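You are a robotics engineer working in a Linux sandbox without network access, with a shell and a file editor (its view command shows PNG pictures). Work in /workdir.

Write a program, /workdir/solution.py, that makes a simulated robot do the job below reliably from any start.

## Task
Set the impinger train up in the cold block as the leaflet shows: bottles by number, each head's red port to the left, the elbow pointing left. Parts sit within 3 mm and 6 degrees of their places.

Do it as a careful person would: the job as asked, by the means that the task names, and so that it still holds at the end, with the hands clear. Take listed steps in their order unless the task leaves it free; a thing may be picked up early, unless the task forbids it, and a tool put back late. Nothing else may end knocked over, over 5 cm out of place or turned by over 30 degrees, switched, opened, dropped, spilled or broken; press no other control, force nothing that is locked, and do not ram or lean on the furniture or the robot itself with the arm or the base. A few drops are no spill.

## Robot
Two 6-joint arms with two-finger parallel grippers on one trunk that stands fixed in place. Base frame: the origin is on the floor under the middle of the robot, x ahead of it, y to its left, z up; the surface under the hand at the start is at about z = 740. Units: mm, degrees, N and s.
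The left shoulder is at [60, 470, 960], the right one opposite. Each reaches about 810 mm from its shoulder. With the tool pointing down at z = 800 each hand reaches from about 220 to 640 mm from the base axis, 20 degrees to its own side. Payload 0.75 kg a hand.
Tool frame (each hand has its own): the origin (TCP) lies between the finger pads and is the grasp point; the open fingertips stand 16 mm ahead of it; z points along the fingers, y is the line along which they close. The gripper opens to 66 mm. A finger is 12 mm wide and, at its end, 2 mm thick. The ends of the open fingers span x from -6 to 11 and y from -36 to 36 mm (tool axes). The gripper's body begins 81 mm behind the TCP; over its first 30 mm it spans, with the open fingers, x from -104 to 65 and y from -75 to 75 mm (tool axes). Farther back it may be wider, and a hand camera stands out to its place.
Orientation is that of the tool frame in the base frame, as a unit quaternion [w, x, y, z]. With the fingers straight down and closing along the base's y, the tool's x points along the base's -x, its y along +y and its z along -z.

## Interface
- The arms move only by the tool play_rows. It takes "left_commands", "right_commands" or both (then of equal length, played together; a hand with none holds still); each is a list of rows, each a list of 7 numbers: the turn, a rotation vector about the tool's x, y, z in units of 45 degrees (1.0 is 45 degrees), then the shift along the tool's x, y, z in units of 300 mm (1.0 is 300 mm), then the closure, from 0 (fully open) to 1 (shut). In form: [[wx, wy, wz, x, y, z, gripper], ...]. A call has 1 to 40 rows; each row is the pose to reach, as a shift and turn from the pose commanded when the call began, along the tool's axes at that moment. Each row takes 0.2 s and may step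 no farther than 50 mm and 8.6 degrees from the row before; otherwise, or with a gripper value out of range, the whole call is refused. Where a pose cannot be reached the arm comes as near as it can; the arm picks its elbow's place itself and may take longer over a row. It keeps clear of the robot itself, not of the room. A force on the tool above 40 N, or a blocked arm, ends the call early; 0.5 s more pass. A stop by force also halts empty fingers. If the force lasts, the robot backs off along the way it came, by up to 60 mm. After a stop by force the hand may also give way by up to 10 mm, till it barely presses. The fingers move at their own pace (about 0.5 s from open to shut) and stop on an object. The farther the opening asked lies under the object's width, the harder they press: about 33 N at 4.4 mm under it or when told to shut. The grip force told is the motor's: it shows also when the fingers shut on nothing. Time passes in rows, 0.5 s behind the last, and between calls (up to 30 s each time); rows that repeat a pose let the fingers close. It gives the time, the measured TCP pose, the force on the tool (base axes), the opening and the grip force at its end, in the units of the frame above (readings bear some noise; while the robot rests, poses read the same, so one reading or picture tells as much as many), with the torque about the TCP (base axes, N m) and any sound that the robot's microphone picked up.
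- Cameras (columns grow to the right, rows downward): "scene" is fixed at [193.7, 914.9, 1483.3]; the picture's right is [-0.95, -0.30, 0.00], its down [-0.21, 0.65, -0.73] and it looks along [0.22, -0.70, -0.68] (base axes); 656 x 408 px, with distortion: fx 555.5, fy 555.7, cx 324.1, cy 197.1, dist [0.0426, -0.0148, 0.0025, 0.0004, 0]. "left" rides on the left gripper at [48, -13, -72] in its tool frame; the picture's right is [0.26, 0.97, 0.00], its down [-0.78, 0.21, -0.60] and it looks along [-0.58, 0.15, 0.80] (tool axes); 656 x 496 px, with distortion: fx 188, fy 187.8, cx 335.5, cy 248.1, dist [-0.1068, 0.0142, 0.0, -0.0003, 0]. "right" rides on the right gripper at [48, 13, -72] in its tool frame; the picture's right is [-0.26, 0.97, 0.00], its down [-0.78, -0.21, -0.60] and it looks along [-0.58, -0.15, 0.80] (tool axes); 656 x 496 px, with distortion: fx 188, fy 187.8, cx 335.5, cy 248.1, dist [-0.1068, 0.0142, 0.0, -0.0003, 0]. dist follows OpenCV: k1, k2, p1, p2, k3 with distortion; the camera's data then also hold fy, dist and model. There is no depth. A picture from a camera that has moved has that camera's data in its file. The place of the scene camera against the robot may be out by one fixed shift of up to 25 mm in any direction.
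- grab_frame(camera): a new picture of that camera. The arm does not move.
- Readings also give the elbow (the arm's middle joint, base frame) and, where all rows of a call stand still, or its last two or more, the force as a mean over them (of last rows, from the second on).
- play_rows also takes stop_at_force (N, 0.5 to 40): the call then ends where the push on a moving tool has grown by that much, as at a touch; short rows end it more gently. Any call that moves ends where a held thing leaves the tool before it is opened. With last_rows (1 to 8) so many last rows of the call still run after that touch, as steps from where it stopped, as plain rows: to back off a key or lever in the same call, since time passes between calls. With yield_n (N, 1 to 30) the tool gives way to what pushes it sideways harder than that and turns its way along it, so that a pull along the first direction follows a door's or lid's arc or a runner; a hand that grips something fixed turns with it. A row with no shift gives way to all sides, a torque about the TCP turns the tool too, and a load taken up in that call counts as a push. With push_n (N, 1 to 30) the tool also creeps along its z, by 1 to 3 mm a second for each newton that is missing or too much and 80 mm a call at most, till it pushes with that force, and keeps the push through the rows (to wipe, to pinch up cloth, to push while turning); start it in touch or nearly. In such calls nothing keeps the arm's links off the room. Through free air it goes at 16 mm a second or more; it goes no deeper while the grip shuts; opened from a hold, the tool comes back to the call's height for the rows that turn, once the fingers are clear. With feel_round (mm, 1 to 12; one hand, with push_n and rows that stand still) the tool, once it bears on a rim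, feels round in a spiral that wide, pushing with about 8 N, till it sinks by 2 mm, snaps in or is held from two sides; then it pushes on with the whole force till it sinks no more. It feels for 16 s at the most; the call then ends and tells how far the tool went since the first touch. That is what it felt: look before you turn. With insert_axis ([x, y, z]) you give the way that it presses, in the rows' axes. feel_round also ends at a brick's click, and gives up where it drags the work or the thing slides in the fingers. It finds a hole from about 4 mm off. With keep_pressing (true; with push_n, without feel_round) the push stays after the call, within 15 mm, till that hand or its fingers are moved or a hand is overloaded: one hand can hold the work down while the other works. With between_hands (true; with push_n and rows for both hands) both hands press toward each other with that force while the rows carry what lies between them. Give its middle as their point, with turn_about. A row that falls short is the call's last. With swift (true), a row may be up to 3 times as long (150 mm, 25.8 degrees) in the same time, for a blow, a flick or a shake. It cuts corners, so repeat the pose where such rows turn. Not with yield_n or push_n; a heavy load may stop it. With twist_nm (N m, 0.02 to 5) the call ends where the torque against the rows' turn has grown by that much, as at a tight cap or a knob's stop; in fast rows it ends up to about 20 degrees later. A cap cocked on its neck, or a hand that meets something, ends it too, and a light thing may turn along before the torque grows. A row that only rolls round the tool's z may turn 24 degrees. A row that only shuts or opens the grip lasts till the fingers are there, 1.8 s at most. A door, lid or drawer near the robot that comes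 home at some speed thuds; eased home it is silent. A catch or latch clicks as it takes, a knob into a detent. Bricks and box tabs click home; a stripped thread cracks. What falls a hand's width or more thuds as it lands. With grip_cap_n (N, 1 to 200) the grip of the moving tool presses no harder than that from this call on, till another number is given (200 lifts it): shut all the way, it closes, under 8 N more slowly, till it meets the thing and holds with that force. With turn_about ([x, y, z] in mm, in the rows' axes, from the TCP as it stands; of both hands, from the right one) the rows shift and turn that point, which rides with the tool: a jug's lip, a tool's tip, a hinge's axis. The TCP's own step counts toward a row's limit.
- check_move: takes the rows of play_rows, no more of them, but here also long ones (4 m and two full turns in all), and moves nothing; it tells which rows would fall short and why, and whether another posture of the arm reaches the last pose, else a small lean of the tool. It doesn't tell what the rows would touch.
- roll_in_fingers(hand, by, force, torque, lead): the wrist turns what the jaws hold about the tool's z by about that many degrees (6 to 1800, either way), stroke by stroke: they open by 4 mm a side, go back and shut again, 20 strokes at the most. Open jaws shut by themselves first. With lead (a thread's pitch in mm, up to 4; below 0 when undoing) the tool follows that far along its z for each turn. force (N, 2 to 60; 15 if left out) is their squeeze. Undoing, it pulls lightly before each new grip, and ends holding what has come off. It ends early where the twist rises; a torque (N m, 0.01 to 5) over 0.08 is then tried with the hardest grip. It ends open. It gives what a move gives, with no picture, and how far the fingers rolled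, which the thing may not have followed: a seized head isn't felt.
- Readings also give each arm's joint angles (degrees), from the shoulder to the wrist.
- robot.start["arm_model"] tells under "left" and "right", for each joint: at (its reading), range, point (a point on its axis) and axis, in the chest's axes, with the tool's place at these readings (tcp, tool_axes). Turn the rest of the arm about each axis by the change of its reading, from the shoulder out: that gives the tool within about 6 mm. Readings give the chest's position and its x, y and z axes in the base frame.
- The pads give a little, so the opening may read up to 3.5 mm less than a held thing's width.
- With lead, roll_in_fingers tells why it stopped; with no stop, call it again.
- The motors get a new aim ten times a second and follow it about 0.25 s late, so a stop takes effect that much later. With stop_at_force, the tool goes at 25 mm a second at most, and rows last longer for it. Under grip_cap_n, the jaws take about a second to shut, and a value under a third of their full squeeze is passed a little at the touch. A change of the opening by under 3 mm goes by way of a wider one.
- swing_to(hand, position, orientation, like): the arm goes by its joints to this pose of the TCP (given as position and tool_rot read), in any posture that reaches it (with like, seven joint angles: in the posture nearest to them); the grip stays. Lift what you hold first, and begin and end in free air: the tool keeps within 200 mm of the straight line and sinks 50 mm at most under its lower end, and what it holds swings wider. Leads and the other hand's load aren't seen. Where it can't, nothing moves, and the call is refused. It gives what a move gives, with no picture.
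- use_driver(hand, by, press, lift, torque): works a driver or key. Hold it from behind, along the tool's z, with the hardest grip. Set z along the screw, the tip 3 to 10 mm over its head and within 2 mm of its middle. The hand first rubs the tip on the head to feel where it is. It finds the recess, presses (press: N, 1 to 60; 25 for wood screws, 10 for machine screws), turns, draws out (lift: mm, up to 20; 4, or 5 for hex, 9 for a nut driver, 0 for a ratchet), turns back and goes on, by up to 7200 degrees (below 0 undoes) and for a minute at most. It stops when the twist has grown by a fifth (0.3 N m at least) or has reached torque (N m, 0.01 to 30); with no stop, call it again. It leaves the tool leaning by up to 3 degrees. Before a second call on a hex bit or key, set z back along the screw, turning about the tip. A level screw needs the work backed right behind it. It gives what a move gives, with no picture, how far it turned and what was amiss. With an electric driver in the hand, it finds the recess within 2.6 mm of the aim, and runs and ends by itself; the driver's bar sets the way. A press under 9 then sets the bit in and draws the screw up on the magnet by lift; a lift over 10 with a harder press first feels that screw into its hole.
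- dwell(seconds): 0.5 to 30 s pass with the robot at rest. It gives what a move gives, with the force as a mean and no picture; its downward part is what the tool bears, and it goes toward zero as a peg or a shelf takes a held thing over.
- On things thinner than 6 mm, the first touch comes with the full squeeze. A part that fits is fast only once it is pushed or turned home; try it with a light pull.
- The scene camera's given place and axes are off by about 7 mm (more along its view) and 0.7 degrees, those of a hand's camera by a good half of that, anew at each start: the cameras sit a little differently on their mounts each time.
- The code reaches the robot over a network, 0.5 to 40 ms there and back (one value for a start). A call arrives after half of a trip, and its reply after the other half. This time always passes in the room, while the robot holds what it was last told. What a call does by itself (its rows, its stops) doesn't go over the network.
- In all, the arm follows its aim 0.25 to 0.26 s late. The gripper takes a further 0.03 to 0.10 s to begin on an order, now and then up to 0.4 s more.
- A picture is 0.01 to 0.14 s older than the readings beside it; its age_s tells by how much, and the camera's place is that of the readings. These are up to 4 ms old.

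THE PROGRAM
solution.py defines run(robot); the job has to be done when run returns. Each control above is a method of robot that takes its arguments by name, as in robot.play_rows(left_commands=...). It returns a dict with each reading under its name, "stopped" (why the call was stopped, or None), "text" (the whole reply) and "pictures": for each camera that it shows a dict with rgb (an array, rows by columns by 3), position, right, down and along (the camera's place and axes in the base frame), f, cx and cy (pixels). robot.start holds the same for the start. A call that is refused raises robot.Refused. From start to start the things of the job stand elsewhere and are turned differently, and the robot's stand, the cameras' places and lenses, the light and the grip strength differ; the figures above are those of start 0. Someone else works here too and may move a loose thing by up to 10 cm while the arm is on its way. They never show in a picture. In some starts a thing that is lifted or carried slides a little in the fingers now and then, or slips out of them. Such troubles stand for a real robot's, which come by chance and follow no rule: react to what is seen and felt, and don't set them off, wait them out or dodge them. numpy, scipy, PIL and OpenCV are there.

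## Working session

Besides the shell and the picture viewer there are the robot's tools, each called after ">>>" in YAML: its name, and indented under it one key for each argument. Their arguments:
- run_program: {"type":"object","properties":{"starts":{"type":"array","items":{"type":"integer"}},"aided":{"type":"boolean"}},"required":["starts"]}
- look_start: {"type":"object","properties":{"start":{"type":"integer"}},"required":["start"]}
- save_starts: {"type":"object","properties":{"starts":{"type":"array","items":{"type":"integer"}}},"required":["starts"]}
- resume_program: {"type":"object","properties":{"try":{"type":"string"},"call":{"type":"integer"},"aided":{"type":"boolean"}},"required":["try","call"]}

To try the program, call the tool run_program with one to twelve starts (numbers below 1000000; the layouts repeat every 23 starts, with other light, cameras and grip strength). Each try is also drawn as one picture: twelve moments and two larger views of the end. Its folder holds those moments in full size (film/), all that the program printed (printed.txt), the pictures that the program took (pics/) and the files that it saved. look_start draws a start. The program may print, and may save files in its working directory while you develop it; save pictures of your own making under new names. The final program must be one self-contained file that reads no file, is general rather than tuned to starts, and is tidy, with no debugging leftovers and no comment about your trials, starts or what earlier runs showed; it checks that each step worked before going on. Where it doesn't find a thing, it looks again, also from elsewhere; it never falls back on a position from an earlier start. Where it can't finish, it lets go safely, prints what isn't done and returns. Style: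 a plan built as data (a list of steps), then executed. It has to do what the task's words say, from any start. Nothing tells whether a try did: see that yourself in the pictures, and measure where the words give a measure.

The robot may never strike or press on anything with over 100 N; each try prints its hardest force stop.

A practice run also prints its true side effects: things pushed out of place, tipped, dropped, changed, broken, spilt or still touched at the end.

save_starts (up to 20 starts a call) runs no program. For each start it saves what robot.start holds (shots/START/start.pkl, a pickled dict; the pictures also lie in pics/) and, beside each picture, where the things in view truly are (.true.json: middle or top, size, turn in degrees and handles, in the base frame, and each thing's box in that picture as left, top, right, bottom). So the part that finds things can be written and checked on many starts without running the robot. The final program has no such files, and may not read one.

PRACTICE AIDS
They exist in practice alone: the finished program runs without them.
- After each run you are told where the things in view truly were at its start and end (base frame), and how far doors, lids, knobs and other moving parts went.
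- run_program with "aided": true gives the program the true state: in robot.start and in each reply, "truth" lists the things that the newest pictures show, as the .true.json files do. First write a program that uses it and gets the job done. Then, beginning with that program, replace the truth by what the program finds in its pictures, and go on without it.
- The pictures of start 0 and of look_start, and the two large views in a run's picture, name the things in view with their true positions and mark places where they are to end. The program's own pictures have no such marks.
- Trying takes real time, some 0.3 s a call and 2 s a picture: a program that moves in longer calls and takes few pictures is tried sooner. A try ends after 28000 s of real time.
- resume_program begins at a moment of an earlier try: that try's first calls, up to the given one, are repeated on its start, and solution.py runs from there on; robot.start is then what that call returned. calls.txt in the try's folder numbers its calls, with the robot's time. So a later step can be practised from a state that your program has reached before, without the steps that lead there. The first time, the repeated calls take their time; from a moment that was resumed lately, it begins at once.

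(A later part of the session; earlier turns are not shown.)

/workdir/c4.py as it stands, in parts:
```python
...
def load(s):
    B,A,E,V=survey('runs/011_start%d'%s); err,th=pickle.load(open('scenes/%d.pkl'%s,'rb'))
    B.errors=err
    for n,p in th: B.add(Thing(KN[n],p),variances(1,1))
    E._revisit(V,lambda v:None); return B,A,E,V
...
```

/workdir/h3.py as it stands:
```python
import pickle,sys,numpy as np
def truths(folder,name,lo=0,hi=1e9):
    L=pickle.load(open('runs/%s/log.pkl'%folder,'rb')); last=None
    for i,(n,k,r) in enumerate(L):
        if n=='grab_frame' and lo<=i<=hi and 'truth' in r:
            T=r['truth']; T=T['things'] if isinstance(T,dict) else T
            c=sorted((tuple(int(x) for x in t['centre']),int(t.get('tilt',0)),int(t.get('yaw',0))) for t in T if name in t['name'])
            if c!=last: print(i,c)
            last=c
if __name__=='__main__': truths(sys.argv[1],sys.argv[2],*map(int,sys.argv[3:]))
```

>>> run_program:
  starts: [9,10,13,16,19,23,25,26,29,31,35,37]
  aided: true

```text
start 9: the program ran to its end; ended at 1028 s after 565 calls; force stops 0; side effects: none; picture: runs/030_start9/film.png
truly, at the start (base frame, mm): cold block middle [566.0, -54.0, 763.0], turned -82.0 degrees; red impinger bottle middle [420.0, 275.0, 790.0], turned -28.0 degrees; yellow impinger bottle middle [433.0, 100.0, 790.0], turned 22.0 degrees; green impinger bottle middle [395.0, 185.0, 790.0], turned -162.0 degrees; purple impinger bottle middle [561.0, 354.0, 790.0], turned 32.0 degrees; impinger head middle [383.0, -147.0, 756.0], turned -5.0 degrees; impinger head middle [473.0, -270.0, 804.0], turned -91.0 degrees; impinger head middle [547.0, -272.0, 804.0], turned -91.0 degrees; impinger head middle [621.0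, -274.0, 804.0], turned -91.0 degrees; bridge tube middle [519.0, -469.0, 765.0], turned -97.0 degrees; bridge tube middle [567.0, -377.0, 773.0], turned -158.0 degrees; bridge tube middle [742.0, -460.0, 765.0], turned -29.0 degrees; inlet elbow middle [331.0, -335.0, 746.0], turned -23.0 degrees; drying tube middle [693.0, -204.0, 780.0], turned -171.0 degrees; ice pack middle [395.0, 9.0, 777.0], turned 54.0 degrees; ice pack middle [570.0, 230.0, 777.0], turned -60.0 degrees
truly, at the end (base frame, mm): cold block middle [566.0, -54.0, 763.0], turned -82.0 degrees; red impinger bottle middle [529.0, 47.0, 800.0], turned 37.0 degrees; yellow impinger bottle middle [540.0, -23.0, 800.0], turned 19.0 degrees; green impinger bottle middle [550.0, -92.0, 800.0], turned 178.0 degrees; purple impinger bottle middle [560.0, -161.0, 800.0], turned -91.0 degrees; impinger head middle [560.0, -162.0, 822.0], turned -82.0 degrees; impinger head middle [529.0, 46.0, 822.0], turned -83.0 degrees; impinger head middle [540.0, -23.0, 822.0], turned -82.0 degrees; impinger head middle [550.0, -92.0, 822.0], turned -80.0 degrees; bridge tube middle [535.0, 12.0, 889.0], turned -81.0 degrees; bridge tube middle [545.0, -58.0, 889.0], turned 97.0 degrees; bridge tube middle [555.0, -127.0, 889.0], turned -83.0 degrees; inlet elbow middle [526.0, 67.0, 883.0], turned -78.0 degrees; drying tube middle [562.0, -174.0, 904.0], turned -105.0 degrees; ice pack middle [611.0, -119.0, 787.0], turned 98.0 degrees; ice pack middle [590.0, 21.0, 787.0], turned -82.0 degrees
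bottle 4 into well 4: the bottle 4 doesn't sit in the fingers as it did
DONE
t 1028.0 cpu 97

start 10: the program ran to its end; ended at 1462 s after 720 calls; force stops 1, the hardest at 40 N; side effects: none; picture: runs/030_start10/film.png
truly, at the start (base frame, mm): cold block middle [433.0, 92.0, 763.0], turned -97.0 degrees; red impinger bottle middle [275.0, 381.0, 790.0], turned 140.0 degrees; yellow impinger bottle middle [367.0, 347.0, 790.0], turned -51.0 degrees; green impinger bottle middle [304.0, 202.0, 790.0], turned -174.0 degrees; purple impinger bottle middle [281.0, 464.0, 790.0], turned 84.0 degrees; impinger head middle [363.0, -118.0, 804.0], turned -89.0 degrees; impinger head middle [437.0, -118.0, 804.0], turned -89.0 degrees; impinger head middle [511.0, -117.0, 804.0], turned -89.0 degrees; impinger head middle [626.0, -52.0, 756.0], turned 70.0 degrees; bridge tube middle [361.0, -372.0, 765.0], turned -32.0 degrees; bridge tube middle [290.0, 27.0, 765.0], turned -132.0 degrees; bridge tube middle [421.0, -219.0, 773.0], turned 178.0 degrees; inlet elbow middle [292.0, -217.0, 767.0], turned -95.0 degrees; drying tube middle [590.0, 37.0, 780.0], turned -119.0 degrees; ice pack middle [607.0, 254.0, 777.0], turned -152.0 degrees; ice pack middle [502.0, 360.0, 777.0], turned -119.0 degrees
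truly, at the end (base frame, mm): cold block middle [425.0, 91.0, 763.0], turned -101.0 degrees; red impinger bottle middle [422.0, 198.0, 800.0], turned 42.0 degrees; yellow impinger bottle middle [410.0, 129.0, 800.0], turned -31.0 degrees; green impinger bottle middle [397.0, 60.0, 800.0], turned -145.0 degrees; purple impinger bottle middle [383.0, -8.0, 800.0], turned 112.0 degrees; impinger head middle [422.0, 198.0, 822.0], turned -101.0 degrees; impinger head middle [398.0, 60.0, 822.0], turned -100.0 degrees; impinger head middle [411.0, 129.0, 822.0], turned -101.0 degrees; impinger head middle [383.0, -9.0, 822.0], turned -100.0 degrees; bridge tube middle [404.0, 95.0, 889.0], turned 80.0 degrees; bridge tube middle [416.0, 164.0, 889.0], turned -99.0 degrees; bridge tube middle [390.0, 26.0, 889.0], turned 77.0 degrees; inlet elbow middle [426.0, 220.0, 883.0], turned -97.0 degrees; drying tube middle [381.0, -21.0, 904.0], turned -94.0 degrees; ice pack middle [444.0, 16.0, 787.0], turned 79.0 degrees; ice pack middle [471.0, 153.0, 787.0], turned 79.0 degrees
the head is gone from where it was
bottle 2 into well 2: the bottle 2 has slid in the fingers
head onto bottle 3: the head didn't go in
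head onto bottle 4: the head is not to be seen where it was
the head is gone from where it was
head onto bottle 4: the left arm stopped: stopped in row 4 (left hand): the force on the tool passed its limit at 40 N (the readings are from after the stop); the commanded pose is now the measured one
elbow onto head 1: the elbow doesn't sit in the fingers as it did
DONE
t 1462.5 cpu 232

start 13: the program ran to its end; ended at 1326 s after 695 calls; force stops 0; side effects: none; picture: runs/030_start13/film.png
truly, at the start (base frame, mm): cold block middle [539.0, 131.0, 763.0], turned 102.0 degrees; red impinger bottle middle [317.0, 401.0, 790.0], turned -81.0 degrees; yellow impinger bottle middle [339.0, 157.0, 790.0], turned -83.0 degrees; green impinger bottle middle [386.0, 362.0, 790.0], turned -95.0 degrees; purple impinger bottle middle [399.0, 259.0, 790.0], turned -72.0 degrees; impinger head middle [336.0, 29.0, 759.0], turned 158.0 degrees; impinger head middle [439.0, -85.0, 804.0], turned -88.0 degrees; impinger head middle [513.0, -82.0, 804.0], turned -88.0 degrees; impinger head middle [587.0, -79.0, 804.0], turned -88.0 degrees; bridge tube middle [398.0, 67.0, 765.0], turned 92.0 degrees; bridge tube middle [318.0, -351.0, 765.0], turned 57.0 degrees; bridge tube middle [433.0, -249.0, 770.0], turned 106.0 degrees; inlet elbow middle [372.0, -337.0, 759.0], turned -61.0 degrees; drying tube middle [517.0, -176.0, 788.0], turned -5.0 degrees; ice pack middle [474.0, 583.0, 777.0], turned 35.0 degrees; ice pack middle [637.0, 370.0, 777.0], turned 36.0 degrees
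truly, at the end (base frame, mm): cold block middle [539.0, 131.0, 763.0], turned 102.0 degrees; red impinger bottle middle [582.0, 33.0, 800.0], turned -66.0 degrees; yellow impinger bottle middle [568.0, 101.0, 800.0], turned 175.0 degrees; green impinger bottle middle [554.0, 170.0, 800.0], turned 16.0 degrees; purple impinger bottle middle [540.0, 239.0, 800.0], turned -88.0 degrees; impinger head middle [568.0, 101.0, 822.0], turned 100.0 degrees; impinger head middle [554.0, 170.0, 822.0], turned 101.0 degrees; impinger head middle [582.0, 33.0, 822.0], turned 101.0 degrees; impinger head middle [540.0, 239.0, 822.0], turned 103.0 degrees; bridge tube middle [575.0, 67.0, 889.0], turned 102.0 degrees; bridge tube middle [547.0, 205.0, 889.0], turned 102.0 degrees; bridge tube middle [561.0, 135.0, 889.0], turned -78.0 degrees; inlet elbow middle [586.0, 12.0, 883.0], turned 103.0 degrees; drying tube middle [537.0, 251.0, 904.0], turned 11.0 degrees; ice pack middle [492.0, 193.0, 787.0], turned -78.0 degrees; ice pack middle [520.0, 56.0, 787.0], turned -79.0 degrees
ice pack into slot 1: the left arm stopped: stopped in row 6 (left hand): the held thing left the tool; the commanded pose is now the measured one
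bottle 1 into well 1: the bottle 1 didn't go in
head onto bottle 1: the right arm stopped: stopped in row 6 (right hand): the held thing left the tool; the commanded pose is now the measured one
head onto bottle 4: the head doesn't sit in the fingers as it did
bridge from head 2 to head 3: the right arm stopped: stopped in row 6 (right hand): the held thing left the tool; the commanded pose is now the measured one
DONE
t 1325.7 cpu 118

start 16: the program ran to its end; ended at 1516 s after 750 calls; force stops 0; side effects: none; picture: runs/030_start16/film.png
truly, at the start (base frame, mm): cold block middle [465.0, 104.0, 763.0], turned -90.0 degrees; red impinger bottle middle [297.0, 496.0, 790.0], turned 42.0 degrees; yellow impinger bottle middle [448.0, 379.0, 790.0], turned -107.0 degrees; green impinger bottle middle [279.0, 341.0, 790.0], turned 119.0 degrees; purple impinger bottle middle [312.0, 409.0, 790.0], turned 8.0 degrees; impinger head middle [310.0, -44.0, 756.0], turned 103.0 degrees; impinger head middle [401.0, -124.0, 804.0], turned -89.0 degrees; impinger head middle [475.0, -123.0, 804.0], turned -89.0 degrees; impinger head middle [549.0, -122.0, 804.0], turned -89.0 degrees; bridge tube middle [663.0, -123.0, 765.0], turned 48.0 degrees; bridge tube middle [368.0, -234.0, 773.0], turned -170.0 degrees; bridge tube middle [394.0, -386.0, 765.0], turned -177.0 degrees; inlet elbow middle [321.0, -296.0, 759.0], turned -24.0 degrees; drying tube middle [516.0, -337.0, 780.0], turned 77.0 degrees; ice pack middle [358.0, 201.0, 777.0], turned 107.0 degrees; ice pack middle [574.0, 348.0, 777.0], turned 9.0 degrees
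truly, at the end (base frame, mm): cold block middle [465.0, 104.0, 763.0], turned -90.0 degrees; red impinger bottle middle [442.0, 209.0, 800.0], turned 90.0 degrees; yellow impinger bottle middle [443.0, 138.0, 800.0], turned 15.0 degrees; green impinger bottle middle [443.0, 69.0, 800.0], turned -6.0 degrees; purple impinger bottle middle [443.0, -2.0, 800.0], turned -11.0 degrees; impinger head middle [443.0, -1.0, 822.0], turned -90.0 degrees; impinger head middle [442.0, 209.0, 822.0], turned -89.0 degrees; impinger head middle [443.0, 69.0, 822.0], turned -90.0 degrees; impinger head middle [443.0, 139.0, 822.0], turned -90.0 degrees; bridge tube middle [443.0, 34.0, 889.0], turned 90.0 degrees; bridge tube middle [443.0, 104.0, 889.0], turned 91.0 degrees; bridge tube middle [442.0, 174.0, 889.0], turned 91.0 degrees; inlet elbow middle [441.0, 231.0, 883.0], turned -86.0 degrees; drying tube middle [443.0, -13.0, 904.0], turned -162.0 degrees; ice pack middle [500.0, 34.0, 787.0], turned 90.0 degrees; ice pack middle [499.0, 173.0, 787.0], turned -90.0 degrees
head onto bottle 4: the head is not to be seen where it was
head onto bottle 4: the head doesn't sit in the fingers as it did
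head onto bottle 4: the head has moved
DONE
t 1516.1 cpu 125

start 19: the program ran to its end; ended at 1843 s after 917 calls; force stops 0; side effects: none; picture: runs/030_start19/film.png
truly, at the start (base frame, mm): cold block middle [505.0, -35.0, 763.0], turned -90.0 degrees; red impinger bottle middle [362.0, 351.0, 790.0], turned -109.0 degrees; yellow impinger bottle middle [584.0, 225.0, 790.0], turned -108.0 degrees; green impinger bottle middle [349.0, 92.0, 790.0], turned 61.0 degrees; purple impinger bottle middle [391.0, 230.0, 790.0], turned -167.0 degrees; impinger head middle [362.0, -193.0, 756.0], turned -119.0 degrees; impinger head middle [393.0, -126.0, 756.0], turned 165.0 degrees; impinger head middle [510.0, -260.0, 805.0], turned -90.0 degrees; impinger head middle [627.0, -206.0, 756.0], turned -83.0 degrees; bridge tube middle [708.0, -416.0, 765.0], turned -127.0 degrees; bridge tube middle [383.0, -490.0, 765.0], turned -143.0 degrees; bridge tube middle [413.0, -419.0, 770.0], turned 67.0 degrees; inlet elbow middle [325.0, -326.0, 767.0], turned -87.0 degrees; drying tube middle [759.0, -326.0, 780.0], turned 66.0 degrees; ice pack middle [354.0, -12.0, 777.0], turned 27.0 degrees; ice pack middle [469.0, 343.0, 777.0], turned -146.0 degrees
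truly, at the end (base frame, mm): cold block middle [505.0, -35.0, 763.0], turned -90.0 degrees; red impinger bottle middle [484.0, 70.0, 800.0], turned -160.0 degrees; yellow impinger bottle middle [483.0, 0.0, 800.0], turned -152.0 degrees; green impinger bottle middle [483.0, -70.0, 800.0], turned 40.0 degrees; purple impinger bottle middle [483.0, -140.0, 800.0], turned 116.0 degrees; impinger head middle [484.0, -140.0, 822.0], turned -89.0 degrees; impinger head middle [484.0, -70.0, 822.0], turned -90.0 degrees; impinger head middle [484.0, 70.0, 822.0], turned -91.0 degrees; impinger head middle [483.0, 0.0, 822.0], turned -88.0 degrees; bridge tube middle [483.0, -105.0, 889.0], turned -90.0 degrees; bridge tube middle [484.0, 35.0, 889.0], turned 89.0 degrees; bridge tube middle [484.0, -35.0, 889.0], turned -90.0 degrees; inlet elbow middle [484.0, 91.0, 883.0], turned -90.0 degrees; drying tube middle [484.0, -152.0, 904.0], turned 112.0 degrees; ice pack middle [540.0, -105.0, 787.0], turned 90.0 degrees; ice pack middle [539.0, 35.0, 787.0], turned -90.0 degrees
ice pack into slot 1: the ice pack has slid in the fingers
bottle 3 into well 3: the bottle 3 is not to be seen where it was
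head onto bottle 3: the head has escaped the fingers
head onto bottle 4: the head has escaped the fingers
head onto bottle 4: the head doesn't sit in the fingers as it did
head onto bottle 4: the head has escaped the fingers
head onto bottle 4: the head has escaped the fingers
head onto bottle 4: the head doesn't sit in the fingers as it did
head onto bottle 4: found no way to bring the head to its place
elbow onto head 1: the elbow doesn't sit right
drying tube onto head 4: the drying tube didn't go in
head onto bottle 1: the head doesn't sit right
elbow onto head 1: the elbow doesn't sit right
DONE
t 1843.2 cpu 170

start 23: the program ran to its end; ended at 989 s after 546 calls; force stops 0; side effects: none; picture: runs/030_start23/film.png
truly, at the start (base frame, mm): cold block middle [512.0, 228.0, 763.0], turned -99.0 degrees; red impinger bottle middle [336.0, 455.0, 790.0], turned -123.0 degrees; yellow impinger bottle middle [466.0, 435.0, 790.0], turned -124.0 degrees; green impinger bottle middle [338.0, 361.0, 790.0], turned -171.0 degrees; purple impinger bottle middle [505.0, 575.0, 790.0], turned -113.0 degrees; impinger head middle [357.0, 22.0, 756.0], turned -106.0 degrees; impinger head middle [420.0, -29.0, 804.0], turned -87.0 degrees; impinger head middle [494.0, -25.0, 804.0], turned -87.0 degrees; impinger head middle [609.0, 82.0, 756.0], turned -77.0 degrees; bridge tube middle [369.0, -253.0, 765.0], turned 153.0 degrees; bridge tube middle [531.0, -173.0, 773.0], turned -90.0 degrees; bridge tube middle [634.0, -307.0, 765.0], turned 158.0 degrees; inlet elbow middle [300.0, -191.0, 759.0], turned 34.0 degrees; drying tube middle [528.0, -273.0, 780.0], turned 135.0 degrees; ice pack middle [354.0, 227.0, 777.0], turned 127.0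 degrees; ice pack middle [556.0, 477.0, 777.0], turned -142.0 degrees
truly, at the end (base frame, mm): cold block middle [512.0, 228.0, 763.0], turned -99.0 degrees; red impinger bottle middle [507.0, 335.0, 800.0], turned -59.0 degrees; yellow impinger bottle middle [496.0, 266.0, 800.0], turned 33.0 degrees; green impinger bottle middle [485.0, 197.0, 800.0], turned 11.0 degrees; purple impinger bottle middle [475.0, 128.0, 800.0], turned 26.0 degrees; impinger head middle [475.0, 128.0, 822.0], turned -98.0 degrees; impinger head middle [507.0, 335.0, 822.0], turned -98.0 degrees; impinger head middle [497.0, 266.0, 822.0], turned -101.0 degrees; impinger head middle [485.0, 197.0, 822.0], turned -100.0 degrees; bridge tube middle [502.0, 300.0, 889.0], turned -98.0 degrees; bridge tube middle [491.0, 232.0, 889.0], turned 81.0 degrees; bridge tube middle [480.0, 162.0, 889.0], turned 81.0 degrees; inlet elbow middle [509.0, 355.0, 883.0], turned -96.0 degrees; drying tube middle [473.0, 116.0, 904.0], turned -123.0 degrees; ice pack middle [557.0, 292.0, 787.0], turned 81.0 degrees; ice pack middle [535.0, 153.0, 787.0], turned -99.0 degrees
bridge from head 1 to head 2: the bridge doesn't sit in the fingers as it did
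DONE
t 988.9 cpu 103

start 25: the program ran to its end; ended at 1134 s after 607 calls; force stops 0; side effects: none; picture: runs/030_start25/film.png
truly, at the start (base frame, mm): cold block middle [455.0, 115.0, 763.0], turned -90.0 degrees; red impinger bottle middle [277.0, 316.0, 790.0], turned 21.0 degrees; yellow impinger bottle middle [476.0, 331.0, 790.0], turned -41.0 degrees; green impinger bottle middle [314.0, 145.0, 790.0], turned -156.0 degrees; purple impinger bottle middle [405.0, 449.0, 790.0], turned -24.0 degrees; impinger head middle [323.0, 17.0, 756.0], turned -37.0 degrees; impinger head middle [408.0, -106.0, 804.0], turned -86.0 degrees; impinger head middle [482.0, -101.0, 804.0], turned -86.0 degrees; impinger head middle [569.0, -4.0, 756.0], turned 69.0 degrees; bridge tube middle [396.0, -223.0, 773.0], turned -147.0 degrees; bridge tube middle [574.0, -221.0, 773.0], turned -93.0 degrees; bridge tube middle [540.0, -346.0, 765.0], turned -113.0 degrees; inlet elbow middle [330.0, -143.0, 750.0], turned -126.0 degrees; drying tube middle [627.0, -176.0, 780.0], turned -39.0 degrees; ice pack middle [590.0, 414.0, 777.0], turned 39.0 degrees; ice pack middle [560.0, 283.0, 777.0], turned 107.0 degrees
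truly, at the end (base frame, mm): cold block middle [455.0, 115.0, 763.0], turned -90.0 degrees; red impinger bottle middle [433.0, 220.0, 800.0], turned -81.0 degrees; yellow impinger bottle middle [433.0, 150.0, 800.0], turned 148.0 degrees; green impinger bottle middle [433.0, 80.0, 800.0], turned -150.0 degrees; purple impinger bottle middle [433.0, 11.0, 800.0], turned -75.0 degrees; impinger head middle [433.0, 80.0, 822.0], turned -91.0 degrees; impinger head middle [433.0, 221.0, 822.0], turned -93.0 degrees; impinger head middle [433.0, 150.0, 822.0], turned -90.0 degrees; impinger head middle [433.0, 11.0, 822.0], turned -90.0 degrees; bridge tube middle [432.0, 185.0, 889.0], turned -90.0 degrees; bridge tube middle [433.0, 46.0, 889.0], turned -91.0 degrees; bridge tube middle [433.0, 115.0, 889.0], turned -90.0 degrees; inlet elbow middle [434.0, 242.0, 883.0], turned -90.0 degrees; drying tube middle [432.0, -1.0, 904.0], turned 5.0 degrees; ice pack middle [489.0, 185.0, 787.0], turned -90.0 degrees; ice pack middle [489.0, 45.0, 787.0], turned -90.0 degrees
get ready: the head has moved
the head is gone from where it was
head onto bottle 4: the left arm can't go straight there
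DONE
t 1134.5 cpu 171

start 26: the program ran to its end; ended at 1475 s after 715 calls; force stops 0; side effects: none; picture: runs/030_start26/film.png
truly, at the start (base frame, mm): cold block middle [533.0, 145.0, 763.0], turned 92.0 degrees; red impinger bottle middle [321.0, 398.0, 790.0], turned 127.0 degrees; yellow impinger bottle middle [414.0, 324.0, 790.0], turned -114.0 degrees; green impinger bottle middle [324.0, 307.0, 790.0], turned -59.0 degrees; purple impinger bottle middle [443.0, 402.0, 790.0], turned 140.0 degrees; impinger head middle [378.0, 36.0, 756.0], turned 88.0 degrees; impinger head middle [436.0, -60.0, 804.0], turned -90.0 degrees; impinger head middle [510.0, -60.0, 804.0], turned -90.0 degrees; impinger head middle [646.0, -84.0, 756.0], turned 102.0 degrees; bridge tube middle [518.0, -149.0, 773.0], turned -30.0 degrees; bridge tube middle [390.0, -327.0, 765.0], turned -150.0 degrees; bridge tube middle [714.0, -220.0, 765.0], turned -5.0 degrees; inlet elbow middle [360.0, -177.0, 767.0], turned 58.0 degrees; drying tube middle [485.0, -261.0, 780.0], turned 157.0 degrees; ice pack middle [547.0, 467.0, 777.0], turned -140.0 degrees; ice pack middle [650.0, 343.0, 777.0], turned 79.0 degrees
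truly, at the end (base frame, mm): cold block middle [533.0, 145.0, 763.0], turned 92.0 degrees; red impinger bottle middle [558.0, 40.0, 800.0], turned -118.0 degrees; yellow impinger bottle middle [556.0, 111.0, 800.0], turned 94.0 degrees; green impinger bottle middle [553.0, 180.0, 800.0], turned 39.0 degrees; purple impinger bottle middle [551.0, 250.0, 800.0], turned 153.0 degrees; impinger head middle [558.0, 40.0, 822.0], turned 95.0 degrees; impinger head middle [556.0, 111.0, 822.0], turned 93.0 degrees; impinger head middle [554.0, 181.0, 822.0], turned 93.0 degrees; impinger head middle [551.0, 251.0, 822.0], turned 93.0 degrees; bridge tube middle [552.0, 215.0, 889.0], turned -88.0 degrees; bridge tube middle [557.0, 76.0, 889.0], turned -90.0 degrees; bridge tube middle [555.0, 146.0, 889.0], turned -88.0 degrees; inlet elbow middle [559.0, 19.0, 883.0], turned 89.0 degrees; drying tube middle [550.0, 263.0, 904.0], turned 169.0 degrees; ice pack middle [501.0, 73.0, 787.0], turned -88.0 degrees; ice pack middle [496.0, 213.0, 787.0], turned -88.0 degrees
ice pack into slot 2: the ice pack doesn't sit in the fingers as it did
head onto bottle 1: the head doesn't sit in the fingers as it did
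head onto bottle 4: the head is not to be seen where it was
the head is gone from where it was
elbow onto head 1: the elbow has escaped the fingers
DONE
t 1474.8 cpu 153

start 29: the program ran to its end; ended at 1191 s after 643 calls; force stops 0; side effects: none; picture: runs/030_start29/film.png
truly, at the start (base frame, mm): cold block middle [514.0, 92.0, 763.0], turned 37.0 degrees; red impinger bottle middle [372.0, 337.0, 790.0], turned 175.0 degrees; yellow impinger bottle middle [479.0, 328.0, 790.0], turned -89.0 degrees; green impinger bottle middle [398.0, 438.0, 790.0], turned -174.0 degrees; purple impinger bottle middle [468.0, 488.0, 790.0], turned 149.0 degrees; impinger head middle [307.0, -69.0, 756.0], turned 164.0 degrees; impinger head middle [434.0, -102.0, 804.0], turned -95.0 degrees; impinger head middle [508.0, -108.0, 804.0], turned -95.0 degrees; impinger head middle [581.0, -115.0, 804.0], turned -95.0 degrees; bridge tube middle [577.0, -327.0, 765.0], turned 25.0 degrees; bridge tube middle [731.0, -168.0, 765.0], turned 52.0 degrees; bridge tube middle [740.0, -274.0, 765.0], turned 172.0 degrees; inlet elbow middle [342.0, -309.0, 759.0], turned -14.0 degrees; drying tube middle [487.0, -341.0, 780.0], turned 61.0 degrees; ice pack middle [537.0, 360.0, 777.0], turned -92.0 degrees; ice pack middle [690.0, 471.0, 777.0], turned 161.0 degrees
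truly, at the end (base frame, mm): cold block middle [514.0, 93.0, 763.0], turned 38.0 degrees; red impinger bottle middle [444.0, 11.0, 800.0], turned 58.0 degrees; yellow impinger bottle middle [500.0, 54.0, 800.0], turned 52.0 degrees; green impinger bottle middle [555.0, 97.0, 800.0], turned -13.0 degrees; purple impinger bottle middle [611.0, 139.0, 800.0], turned -176.0 degrees; impinger head middle [500.0, 54.0, 822.0], turned 37.0 degrees; impinger head middle [444.0, 12.0, 822.0], turned 38.0 degrees; impinger head middle [611.0, 139.0, 822.0], turned 36.0 degrees; impinger head middle [555.0, 97.0, 822.0], turned 39.0 degrees; bridge tube middle [472.0, 33.0, 889.0], turned 37.0 degrees; bridge tube middle [583.0, 118.0, 889.0], turned 37.0 degrees; bridge tube middle [528.0, 75.0, 889.0], turned -141.0 degrees; inlet elbow middle [428.0, -1.0, 883.0], turned 38.0 degrees; drying tube middle [620.0, 146.0, 904.0], turned 80.0 degrees; ice pack middle [548.0, 162.0, 787.0], turned 37.0 degrees; ice pack middle [437.0, 77.0, 787.0], turned -142.0 degrees
drying tube onto head 4: the drying tube didn't go in
the drying tube is gone from where it was
drying tube onto head 4: the drying tube didn't go in
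DONE
t 1190.8 cpu 116

start 31: the program ran to its end; ended at 1075 s after 608 calls; force stops 0; side effects: none; picture: runs/030_start31/film.png
truly, at the start (base frame, mm): cold block middle [504.0, 12.0, 763.0], turned -82.0 degrees; red impinger bottle middle [355.0, 432.0, 790.0], turned 98.0 degrees; yellow impinger bottle middle [381.0, 207.0, 790.0], turned -85.0 degrees; green impinger bottle middle [340.0, 313.0, 790.0], turned -10.0 degrees; purple impinger bottle middle [437.0, 295.0, 790.0], turned 110.0 degrees; impinger head middle [340.0, -162.0, 756.0], turned 138.0 degrees; impinger head middle [439.0, -229.0, 804.0], turned -90.0 degrees; impinger head middle [513.0, -229.0, 804.0], turned -90.0 degrees; impinger head middle [587.0, -229.0, 804.0], turned -90.0 degrees; bridge tube middle [664.0, -335.0, 770.0], turned 156.0 degrees; bridge tube middle [622.0, -400.0, 765.0], turned -25.0 degrees; bridge tube middle [691.0, -120.0, 765.0], turned 87.0 degrees; inlet elbow middle [283.0, -256.0, 759.0], turned -53.0 degrees; drying tube middle [553.0, -428.0, 780.0], turned -137.0 degrees; ice pack middle [532.0, 248.0, 777.0], turned -76.0 degrees; ice pack middle [627.0, 379.0, 777.0], turned 90.0 degrees
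truly, at the end (base frame, mm): cold block middle [504.0, 12.0, 763.0], turned -82.0 degrees; red impinger bottle middle [469.0, 113.0, 800.0], turned -174.0 degrees; yellow impinger bottle middle [478.0, 43.0, 800.0], turned -98.0 degrees; green impinger bottle middle [487.0, -26.0, 800.0], turned 54.0 degrees; purple impinger bottle middle [497.0, -95.0, 800.0], turned -171.0 degrees; impinger head middle [497.0, -95.0, 822.0], turned -82.0 degrees; impinger head middle [488.0, -26.0, 822.0], turned -80.0 degrees; impinger head middle [478.0, 43.0, 822.0], turned -82.0 degrees; impinger head middle [469.0, 112.0, 822.0], turned -82.0 degrees; bridge tube middle [483.0, 9.0, 889.0], turned 98.0 degrees; bridge tube middle [474.0, 78.0, 889.0], turned 97.0 degrees; bridge tube middle [493.0, -61.0, 889.0], turned 98.0 degrees; inlet elbow middle [466.0, 133.0, 883.0], turned -81.0 degrees; drying tube middle [499.0, -107.0, 904.0], turned 45.0 degrees; ice pack middle [529.0, 85.0, 787.0], turned 97.0 degrees; ice pack middle [548.0, -53.0, 787.0], turned 98.0 degrees
head onto bottle 4: the head doesn't sit in the fingers as it did
head onto bottle 4: the head doesn't sit in the fingers as it did
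head onto bottle 4: the left arm can't go straight there
bridge from head 1 to head 2: the head is not to be seen where it was
elbow onto head 1: the elbow didn't go in
elbow onto head 1: the elbow didn't go in
DONE
t 1074.7 cpu 118

start 35: the program ran to its end; ended at 1784 s after 847 calls; force stops 0; side effects: imp rack tipped; picture: runs/030_start35/film.png
truly, at the start (base frame, mm): cold block middle [479.0, 95.0, 763.0], turned 5.0 degrees; red impinger bottle middle [309.0, 409.0, 790.0], turned -19.0 degrees; yellow impinger bottle middle [432.0, 302.0, 790.0], turned 115.0 degrees; green impinger bottle middle [311.0, 255.0, 790.0], turned -119.0 degrees; purple impinger bottle middle [373.0, 469.0, 790.0], turned 86.0 degrees; impinger head middle [335.0, -116.0, 756.0], turned -19.0 degrees; impinger head middle [473.0, -135.0, 804.0], turned -94.0 degrees; impinger head middle [514.0, -56.0, 756.0], turned -153.0 degrees; impinger head middle [609.0, -66.0, 756.0], turned 43.0 degrees; bridge tube middle [650.0, -243.0, 773.0], turned 2.0 degrees; bridge tube middle [530.0, -225.0, 773.0], turned 146.0 degrees; bridge tube middle [453.0, -332.0, 765.0], turned 23.0 degrees; inlet elbow middle [375.0, -352.0, 759.0], turned -164.0 degrees; drying tube middle [584.0, -380.0, 780.0], turned -42.0 degrees; ice pack middle [553.0, 343.0, 777.0], turned -66.0 degrees; ice pack middle [692.0, 362.0, 777.0], turned 41.0 degrees
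truly, at the end (base frame, mm): cold block middle [479.0, 94.0, 763.0], turned 5.0 degrees; red impinger bottle middle [376.0, 63.0, 800.0], turned 2.0 degrees; yellow impinger bottle middle [446.0, 69.0, 800.0], turned 158.0 degrees; green impinger bottle middle [516.0, 76.0, 800.0], turned -136.0 degrees; purple impinger bottle middle [586.0, 82.0, 800.0], turned 140.0 degrees; impinger head middle [446.0, 70.0, 822.0], turned 6.0 degrees; impinger head middle [377.0, 64.0, 822.0], turned 5.0 degrees; impinger head middle [516.0, 76.0, 822.0], turned 7.0 degrees; impinger head middle [586.0, 81.0, 822.0], turned 7.0 degrees; bridge tube middle [481.0, 73.0, 889.0], turned 4.0 degrees; bridge tube middle [550.0, 78.0, 889.0], turned -176.0 degrees; bridge tube middle [412.0, 67.0, 889.0], turned 4.0 degrees; inlet elbow middle [356.0, 62.0, 883.0], turned 4.0 degrees; drying tube middle [598.0, 83.0, 904.0], turned -27.0 degrees; ice pack middle [546.0, 134.0, 787.0], turned -175.0 degrees; ice pack middle [407.0, 122.0, 787.0], turned 5.0 degrees
get ready: the head is not to be seen where it was
the head is gone from where it was
get ready: the left arm stopped: stopped in row 6 (left hand): the held thing left the tool; the commanded pose is now the measured one
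ice pack into slot 1: the ice pack has slipped
ice pack into slot 1: the left arm stopped: stopped in row 1 (left hand): the held thing left the tool; the commanded pose is now the measured one
head onto bottle 2: the head has moved
the head is gone from where it was
head onto bottle 3: the head doesn't sit in the fingers as it did
DONE
t 1783.5 cpu 244

start 37: the program ran to its end; ended at 1147 s after 609 calls; force stops 0; side effects: none; picture: runs/030_start37/film.png
truly, at the start (base frame, mm): cold block middle [505.0, -35.0, 763.0], turned -90.0 degrees; red impinger bottle middle [304.0, 217.0, 790.0], turned 55.0 degrees; yellow impinger bottle middle [393.0, 162.0, 790.0], turned 122.0 degrees; green impinger bottle middle [387.0, 31.0, 790.0], turned -114.0 degrees; purple impinger bottle middle [513.0, 241.0, 790.0], turned -69.0 degrees; impinger head middle [362.0, -260.0, 804.0], turned -90.0 degrees; impinger head middle [409.0, -176.0, 756.0], turned -172.0 degrees; impinger head middle [510.0, -260.0, 804.0], turned -90.0 degrees; impinger head middle [651.0, -189.0, 763.0], turned -73.0 degrees; bridge tube middle [746.0, -308.0, 765.0], turned -99.0 degrees; bridge tube middle [306.0, -123.0, 765.0], turned 94.0 degrees; bridge tube middle [724.0, -400.0, 765.0], turned -65.0 degrees; inlet elbow middle [289.0, -406.0, 759.0], turned -13.0 degrees; drying tube middle [485.0, -311.0, 754.0], turned 173.0 degrees; ice pack middle [655.0, -61.0, 777.0], turned 78.0 degrees; ice pack middle [608.0, 364.0, 777.0], turned 116.0 degrees
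truly, at the end (base frame, mm): cold block middle [505.0, -35.0, 763.0], turned -90.0 degrees; red impinger bottle middle [483.0, 70.0, 800.0], turned 124.0 degrees; yellow impinger bottle middle [483.0, 0.0, 800.0], turned 22.0 degrees; green impinger bottle middle [483.0, -70.0, 800.0], turned -157.0 degrees; purple impinger bottle middle [483.0, -140.0, 800.0], turned 87.0 degrees; impinger head middle [484.0, 0.0, 822.0], turned -91.0 degrees; impinger head middle [484.0, -140.0, 822.0], turned -91.0 degrees; impinger head middle [483.0, 70.0, 822.0], turned -91.0 degrees; impinger head middle [484.0, -70.0, 822.0], turned -89.0 degrees; bridge tube middle [484.0, -105.0, 889.0], turned -89.0 degrees; bridge tube middle [483.0, 35.0, 889.0], turned -89.0 degrees; bridge tube middle [484.0, -35.0, 889.0], turned -90.0 degrees; inlet elbow middle [484.0, 91.0, 883.0], turned -90.0 degrees; drying tube middle [484.0, -153.0, 904.0], turned 150.0 degrees; ice pack middle [539.0, -105.0, 787.0], turned 90.0 degrees; ice pack middle [539.0, 35.0, 787.0], turned 90.0 degrees
ice pack into slot 2: the ice pack doesn't sit in the fingers as it did
DONE
t 1146.7 cpu 108
```

```bash
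cd /workdir; python sc.py 030; python - <<'EOF'
import pickle
L=pickle.load(open('runs/030_start35/log.pkl','rb'))
print(set(t['name'] for n,k,r in L if r.get('truth') for t in r['truth']))
EOF
grep -n "TROUBLE\|LOSE\|=====\|route\|hemmed" runs/030_start35/diary.txt | cut -c1-170 | head -48; python h3.py 030_start35 head | cut -c1-150 | head -40
```

```text
030_start10 worst 1.7 mm 4 deg elbow-126 d1.7 a4 t0
030_start13 worst 1.5 mm 2 deg 
030_start16 worst 2.1 mm 4 deg elbow-126 d2.1 a4 t0
030_start19 worst 1.1 mm 2 deg 
030_start23 worst 1.6 mm 3 deg 
030_start25 worst 1.4 mm 3 deg 
030_start26 worst 1.1 mm 3 deg 
030_start29 worst 1.7 mm 2 deg 
030_start31 worst 1.7 mm 2 deg 
030_start35 worst 1.3 mm 2 deg 
030_start37 worst 1.4 mm 1 deg 
030_start9 worst 1.8 mm 4 deg elbow-126 d1.2 a4 t0
{'ice pack', 'peg board', 'drying tube', 'red impinger bottle', 'yellow impinger bottle', 'head rack', 'bridge tube', 'impinger head', 'green impinger bottle', 'purple impinger bottle', 'inlet elbow', 'leaflet', 'cold block'}
8: 139.4 #49 hemmed in head [710.  75. 776.]
9: 139.4 #49 route 6.5 left h5 o20 [710.  75. 776.] tilt 84 pitch 44 skew 0 [ 0.  0. 55.]
15: 182.1 #61 LOSE head
21: 320.4 #110 hemmed in head [619. -87. 763.]
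22: 320.4 #110 route 19.6 left h7 o38 [619. -87. 763.] tilt 77 pitch 42 skew 25 [ 0. 20. 55.]
23: 320.4 #110 route 2.7 left h0 o58 [496. -31. 761.] tilt 79 pitch 26 skew 0 [ 0.  0. 97.]
28: 367.4 #122 TROUBLE in shut the left arm stopped: stopped in row 6 (left hand): the held thing left the tool; the commanded pose is now the measured one
30: 370.1 #124 ===== ice pack into slot 1 cpu 103
31: 370.1 #124 route 0.9 left h5 o34 [546. 343. 740.] tilt 0 pitch 0 skew 0 [ 0.  0. 55.]
38: 391.6 #134 TROUBLE in do the ice pack has slipped
39: 392.7 #135 TROUBLE in shut the left arm stopped: stopped in row 1 (left hand): the held thing left the tool; the commanded pose is now the measured one
40: 392.7 #135 TROUBLE in recover the left arm stopped: stopped in row 1 (left hand): the held thing left the tool; the commanded pose is now the measured one
43: 395.4 #137 LOSE ice pack
44: 395.4 #137 ===== ice pack into slot 1 cpu 104
47: 406.1 #143 route 1.8 left h5 o34 [685. 363. 741.] tilt 0 pitch 45 skew 0 [ 0.  0. 55.]
54: 422.9 #153 route 0.9 left h5 o34
67: 455.8 #174 ===== ice pack into slot 2 cpu 107
70: 462.5 #176 route 14.1 left h12 o66 [537. 379. 751.] tilt 90 pitch 12 skew 0 False
79: 505.8 #208 ===== ice pack into slot 2 cpu 109
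80: 505.8 #208 route 12.4 left h12 o66 [539. 453. 750.] tilt 90 pitch 19 skew 0 False
89: 552.0 #238 ===== ice pack into slot 2 cpu 110
90: 552.0 #238 route 1.0 left h5 o34 [527. 456. 740.] tilt 0 pitch 15 skew 0 [ 0.  0. 55.]
97: 564.6 #247 route 0.6 left h5 o34
110: 590.3 #265 ===== bottle 1 into well 1 cpu 111
111: 590.3 #265 route 0.6 left h0 o56 [301. 410. 741.] tilt 0 pitch 15 skew 0 [ 0.  0. 55.]
118: 609.4 #277 route 0.1 left h0 o56
131: 636.6 #295 ===== bottle 2 into well 2 cpu 114
134: 639.4 #297 route 0.7 left h0 o56 [425. 302. 741.] tilt 0 pitch 15 skew 0 [ 0.  0. 55.]
141: 663.5 #309 route 0.2 left h0 o56
154: 682.8 #323 ===== bottle 3 into well 3 cpu 117
155: 682.8 #323 route 0.7 left h0 o56 [304. 255. 741.] tilt 0 pitch 15 skew 0 [ 0.  0. 55.]
162: 702.7 #334 route 0.2 left h0 o56
175: 732.5 #353 ===== bottle 4 into well 4 cpu 120
176: 732.5 #353 route 1.3 left h0 o56 [366. 470. 741.] tilt 0 pitch 30 skew 0 [ 0.  0. 55.]
183: 744.8 #361 route 0.6 left h0 o56
196: 769.0 #377 ===== head onto bottle 1 cpu 122
197: 769.0 #377 route 2.5 right h0 o58 [ 467. -136.  832.] tilt 1 pitch 29 skew 0 [ -0.  -5. 100.]
205: 797.6 #391 route 0.5 right h0 o58
222: 841.5 #419 ===== head onto bottle 2 cpu 131
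223: 841.5 #419 route 7.2 left h4 o20 > right h0 o58 [ 318. -143.  761.] tilt 78 pitch 26 skew 0 [ 0.  0. 55.]
227: 861.7 #425 TROUBLE in do the head has moved
228: 863.5 #426 ===== head onto bottle 2 cpu 135
233: 882.2 #433 LOSE head
240:1057.4 #489 route 6.9 right h4 o20 > left h0 o58 [ 319. -145.  758.] tilt 81 pitch 18 skew 0 [ 0.  0. 55.]
247:1087.7 #500 route 4.4 right h4 o20 > left h0 o58
255:1117.9 #514 route 0.4 left h0 o58
272:1148.2 #533 ===== head onto bottle 3 cpu 188
273:1148.2 #533 route 14.4 right h3 o22 > left h0 o58 [497. -31. 761.] tilt 79 pitch 19 skew 0 [ 0.  0. 97.]
4 [((335, -116, 756), 79, -19), ((473, -135, 804), 0, -94), ((514, -56, 756), 79, -153), ((609, -66, 756), 79, 43)]
19 [((335, -116, 756), 79, -19), ((473, -135, 804), 0, -94), ((510, -138, 786), 0, -94), ((514, -56, 756), 79, -153), ((609, -66, 756), 79, 43)]
23 [((335, -116, 756), 79, -19), ((473, -135, 804), 0, -94), ((514, -56, 756), 79, -153), ((609, -66, 756), 79, 43)]
36 [((335, -116, 756), 79, -19), ((473, -135, 804), 0, -94), ((510, -138, 786), 0, -94), ((514, -56, 756), 79, -153), ((609, -66, 756), 79, 43)]
39 [((335, -116, 756), 79, -19), ((473, -135, 804), 0, -94), ((514, -56, 756), 79, -153), ((609, -66, 756), 79, 43)]
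47 [((335, -116, 756), 79, -19), ((473, -135, 804), 0, -94), ((510, -138, 786), 0, -94), ((514, -56, 756), 79, -153), ((609, -66, 756), 79, 43)]
49 [((335, -116, 756), 79, -19), ((473, -135, 804), 0, -94), ((514, -56, 756), 79, -153), ((609, -66, 756), 79, 43)]
127 [((335, -116, 756), 79, -19), ((473, -135, 804), 0, -94), ((514, -56, 756), 79, -153), ((616, -55, 756), 79, 65)]
391 [((335, -116, 756), 79, -19), ((472, -141, 906), 0, -94), ((514, -56, 756), 79, -153), ((616, -55, 756), 79, 65)]
393 [((335, -116, 756), 79, -19), ((381, 65, 915), 2, 9), ((514, -56, 756), 79, -153), ((616, -55, 756), 79, 65)]
396 [((335, -116, 756), 79, -19), ((380, 71, 904), 9, 7), ((514, -56, 756), 79, -153), ((616, -55, 756), 79, 65)]
401 [((335, -116, 756), 79, -19), ((379, 69, 853), 9, 7), ((514, -56, 756), 79, -153), ((616, -55, 756), 79, 65)]
404 [((335, -116, 756), 79, -19), ((377, 65, 837), 2, 7), ((514, -56, 756), 79, -153), ((616, -55, 756), 79, 65)]
416 [((335, -116, 756), 79, -19), ((377, 64, 823), 1, 7), ((514, -56, 756), 79, -153), ((616, -55, 756), 79, 65)]
419 [((335, -116, 756), 79, -19), ((377, 64, 822), 0, 7), ((514, -56, 756), 79, -153), ((616, -55, 756), 79, 65)]
431 [((335, -116, 756), 79, -19), ((377, 64, 822), 0, 7), ((510, -138, 786), 0, -94), ((514, -56, 756), 79, -153), ((616, -55, 756), 79, 65)]
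436 [((335, -116, 756), 79, -19), ((377, 64, 822), 0, 7), ((514, -56, 756), 79, -153), ((616, -55, 756), 79, 65)]
439 [((335, -116, 756), 79, -19), ((377, 64, 822), 0, 7), ((510, -138, 786), 0, -94), ((514, -56, 756), 79, -153), ((616, -55, 756), 79, 65)]
444 [((335, -116, 756), 79, -19), ((377, 64, 822), 0, 7), ((514, -56, 756), 79, -153), ((616, -55, 756), 79, 65)]
500 [((335, -115, 812), 80, -19), ((377, 64, 822), 0, 7), ((514, -56, 756), 79, -153), ((616, -55, 756), 79, 65)]
502 [((377, 64, 822), 0, 7), ((422, -97, 887), 71, -133), ((514, -56, 756), 79, -153), ((616, -55, 756), 79, 65)]
514 [((377, 64, 822), 0, 7), ((423, -98, 886), 70, -134), ((514, -56, 756), 79, -153), ((616, -55, 756), 79, 65)]
517 [((377, 64, 822), 0, 7), ((453, 69, 920), 1, 5), ((514, -56, 756), 79, -153), ((616, -55, 756), 79, 65)]
520 [((377, 64, 822), 0, 7), ((451, 71, 907), 3, 6), ((514, -56, 756), 79, -153), ((616, -55, 756), 79, 65)]
523 [((377, 64, 822), 0, 7), ((449, 70, 856), 3, 6), ((514, -56, 756), 79, -153), ((616, -55, 756), 79, 65)]
525 [((377, 64, 822), 0, 7), ((448, 71, 837), 3, 6), ((514, -56, 756), 79, -153), ((616, -55, 756), 79, 65)]
530 [((377, 64, 822), 0, 7), ((446, 70, 824), 2, 6), ((514, -56, 756), 79, -153), ((616, -55, 756), 79, 65)]
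533 [((377, 64, 822), 0, 7), ((446, 70, 822), 0, 6), ((514, -56, 756), 79, -153), ((616, -55, 756), 79, 65)]
545 [((377, 64, 822), 0, 7), ((446, 70, 822), 0, 6), ((514, -56, 848), 79, -152), ((616, -55, 756), 79, 65)]
547 [((377, 64, 822), 0, 7), ((437, -87, 953), 30, -129), ((446, 70, 822), 0, 6), ((616, -55, 756), 79, 65)]
549 [((377, 64, 822), 0, 7), ((438, -86, 953), 30, -129), ((446, 70, 822), 0, 6), ((510, -138, 786), 0, -94), ((616, -55, 756), 79, 65)]
556 [((377, 64, 822), 0, 7), ((437, -86, 953), 30, -130), ((446, 70, 822), 0, 6), ((510, -138, 786), 0, -94), ((616, -55, 756), 79, 65)]
559 [((377, 64, 822), 0, 7), ((446, 70, 822), 0, 6), ((510, -138, 786), 0, -94), ((521, 78, 917), 0, 1), ((616, -55, 756), 79, 65)]
564 [((377, 64, 822), 0, 7), ((408, 60, 978), 5, -93), ((446, 70, 822), 0, 6), ((616, -55, 756), 79, 65)]
567 [((377, 64, 822), 0, 7), ((408, 59, 979), 5, -93), ((446, 70, 822), 0, 6), ((616, -55, 756), 79, 65)]
570 [((377, 64, 822), 0, 7), ((428, -130, 965), 44, -88), ((446, 70, 822), 0, 6), ((616, -55, 756), 79, 65)]
573 [((377, 64, 822), 0, 7), ((428, -131, 965), 45, -88), ((446, 70, 822), 0, 6), ((616, -55, 756), 79, 65)]
583 [((377, 64, 822), 0, 7), ((428, -131, 965), 45, -87), ((446, 70, 822), 0, 6), ((616, -55, 756), 79, 65)]
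586 [((377, 64, 822), 0, 7), ((428, -87, 918), 40, -64), ((446, 70, 822), 0, 6), ((616, -55, 756), 79, 65)]
588 [((377, 64, 822), 0, 7), ((429, -86, 918), 40, -64), ((446, 70, 822), 0, 6), ((616, -55, 756), 79, 65)]
```

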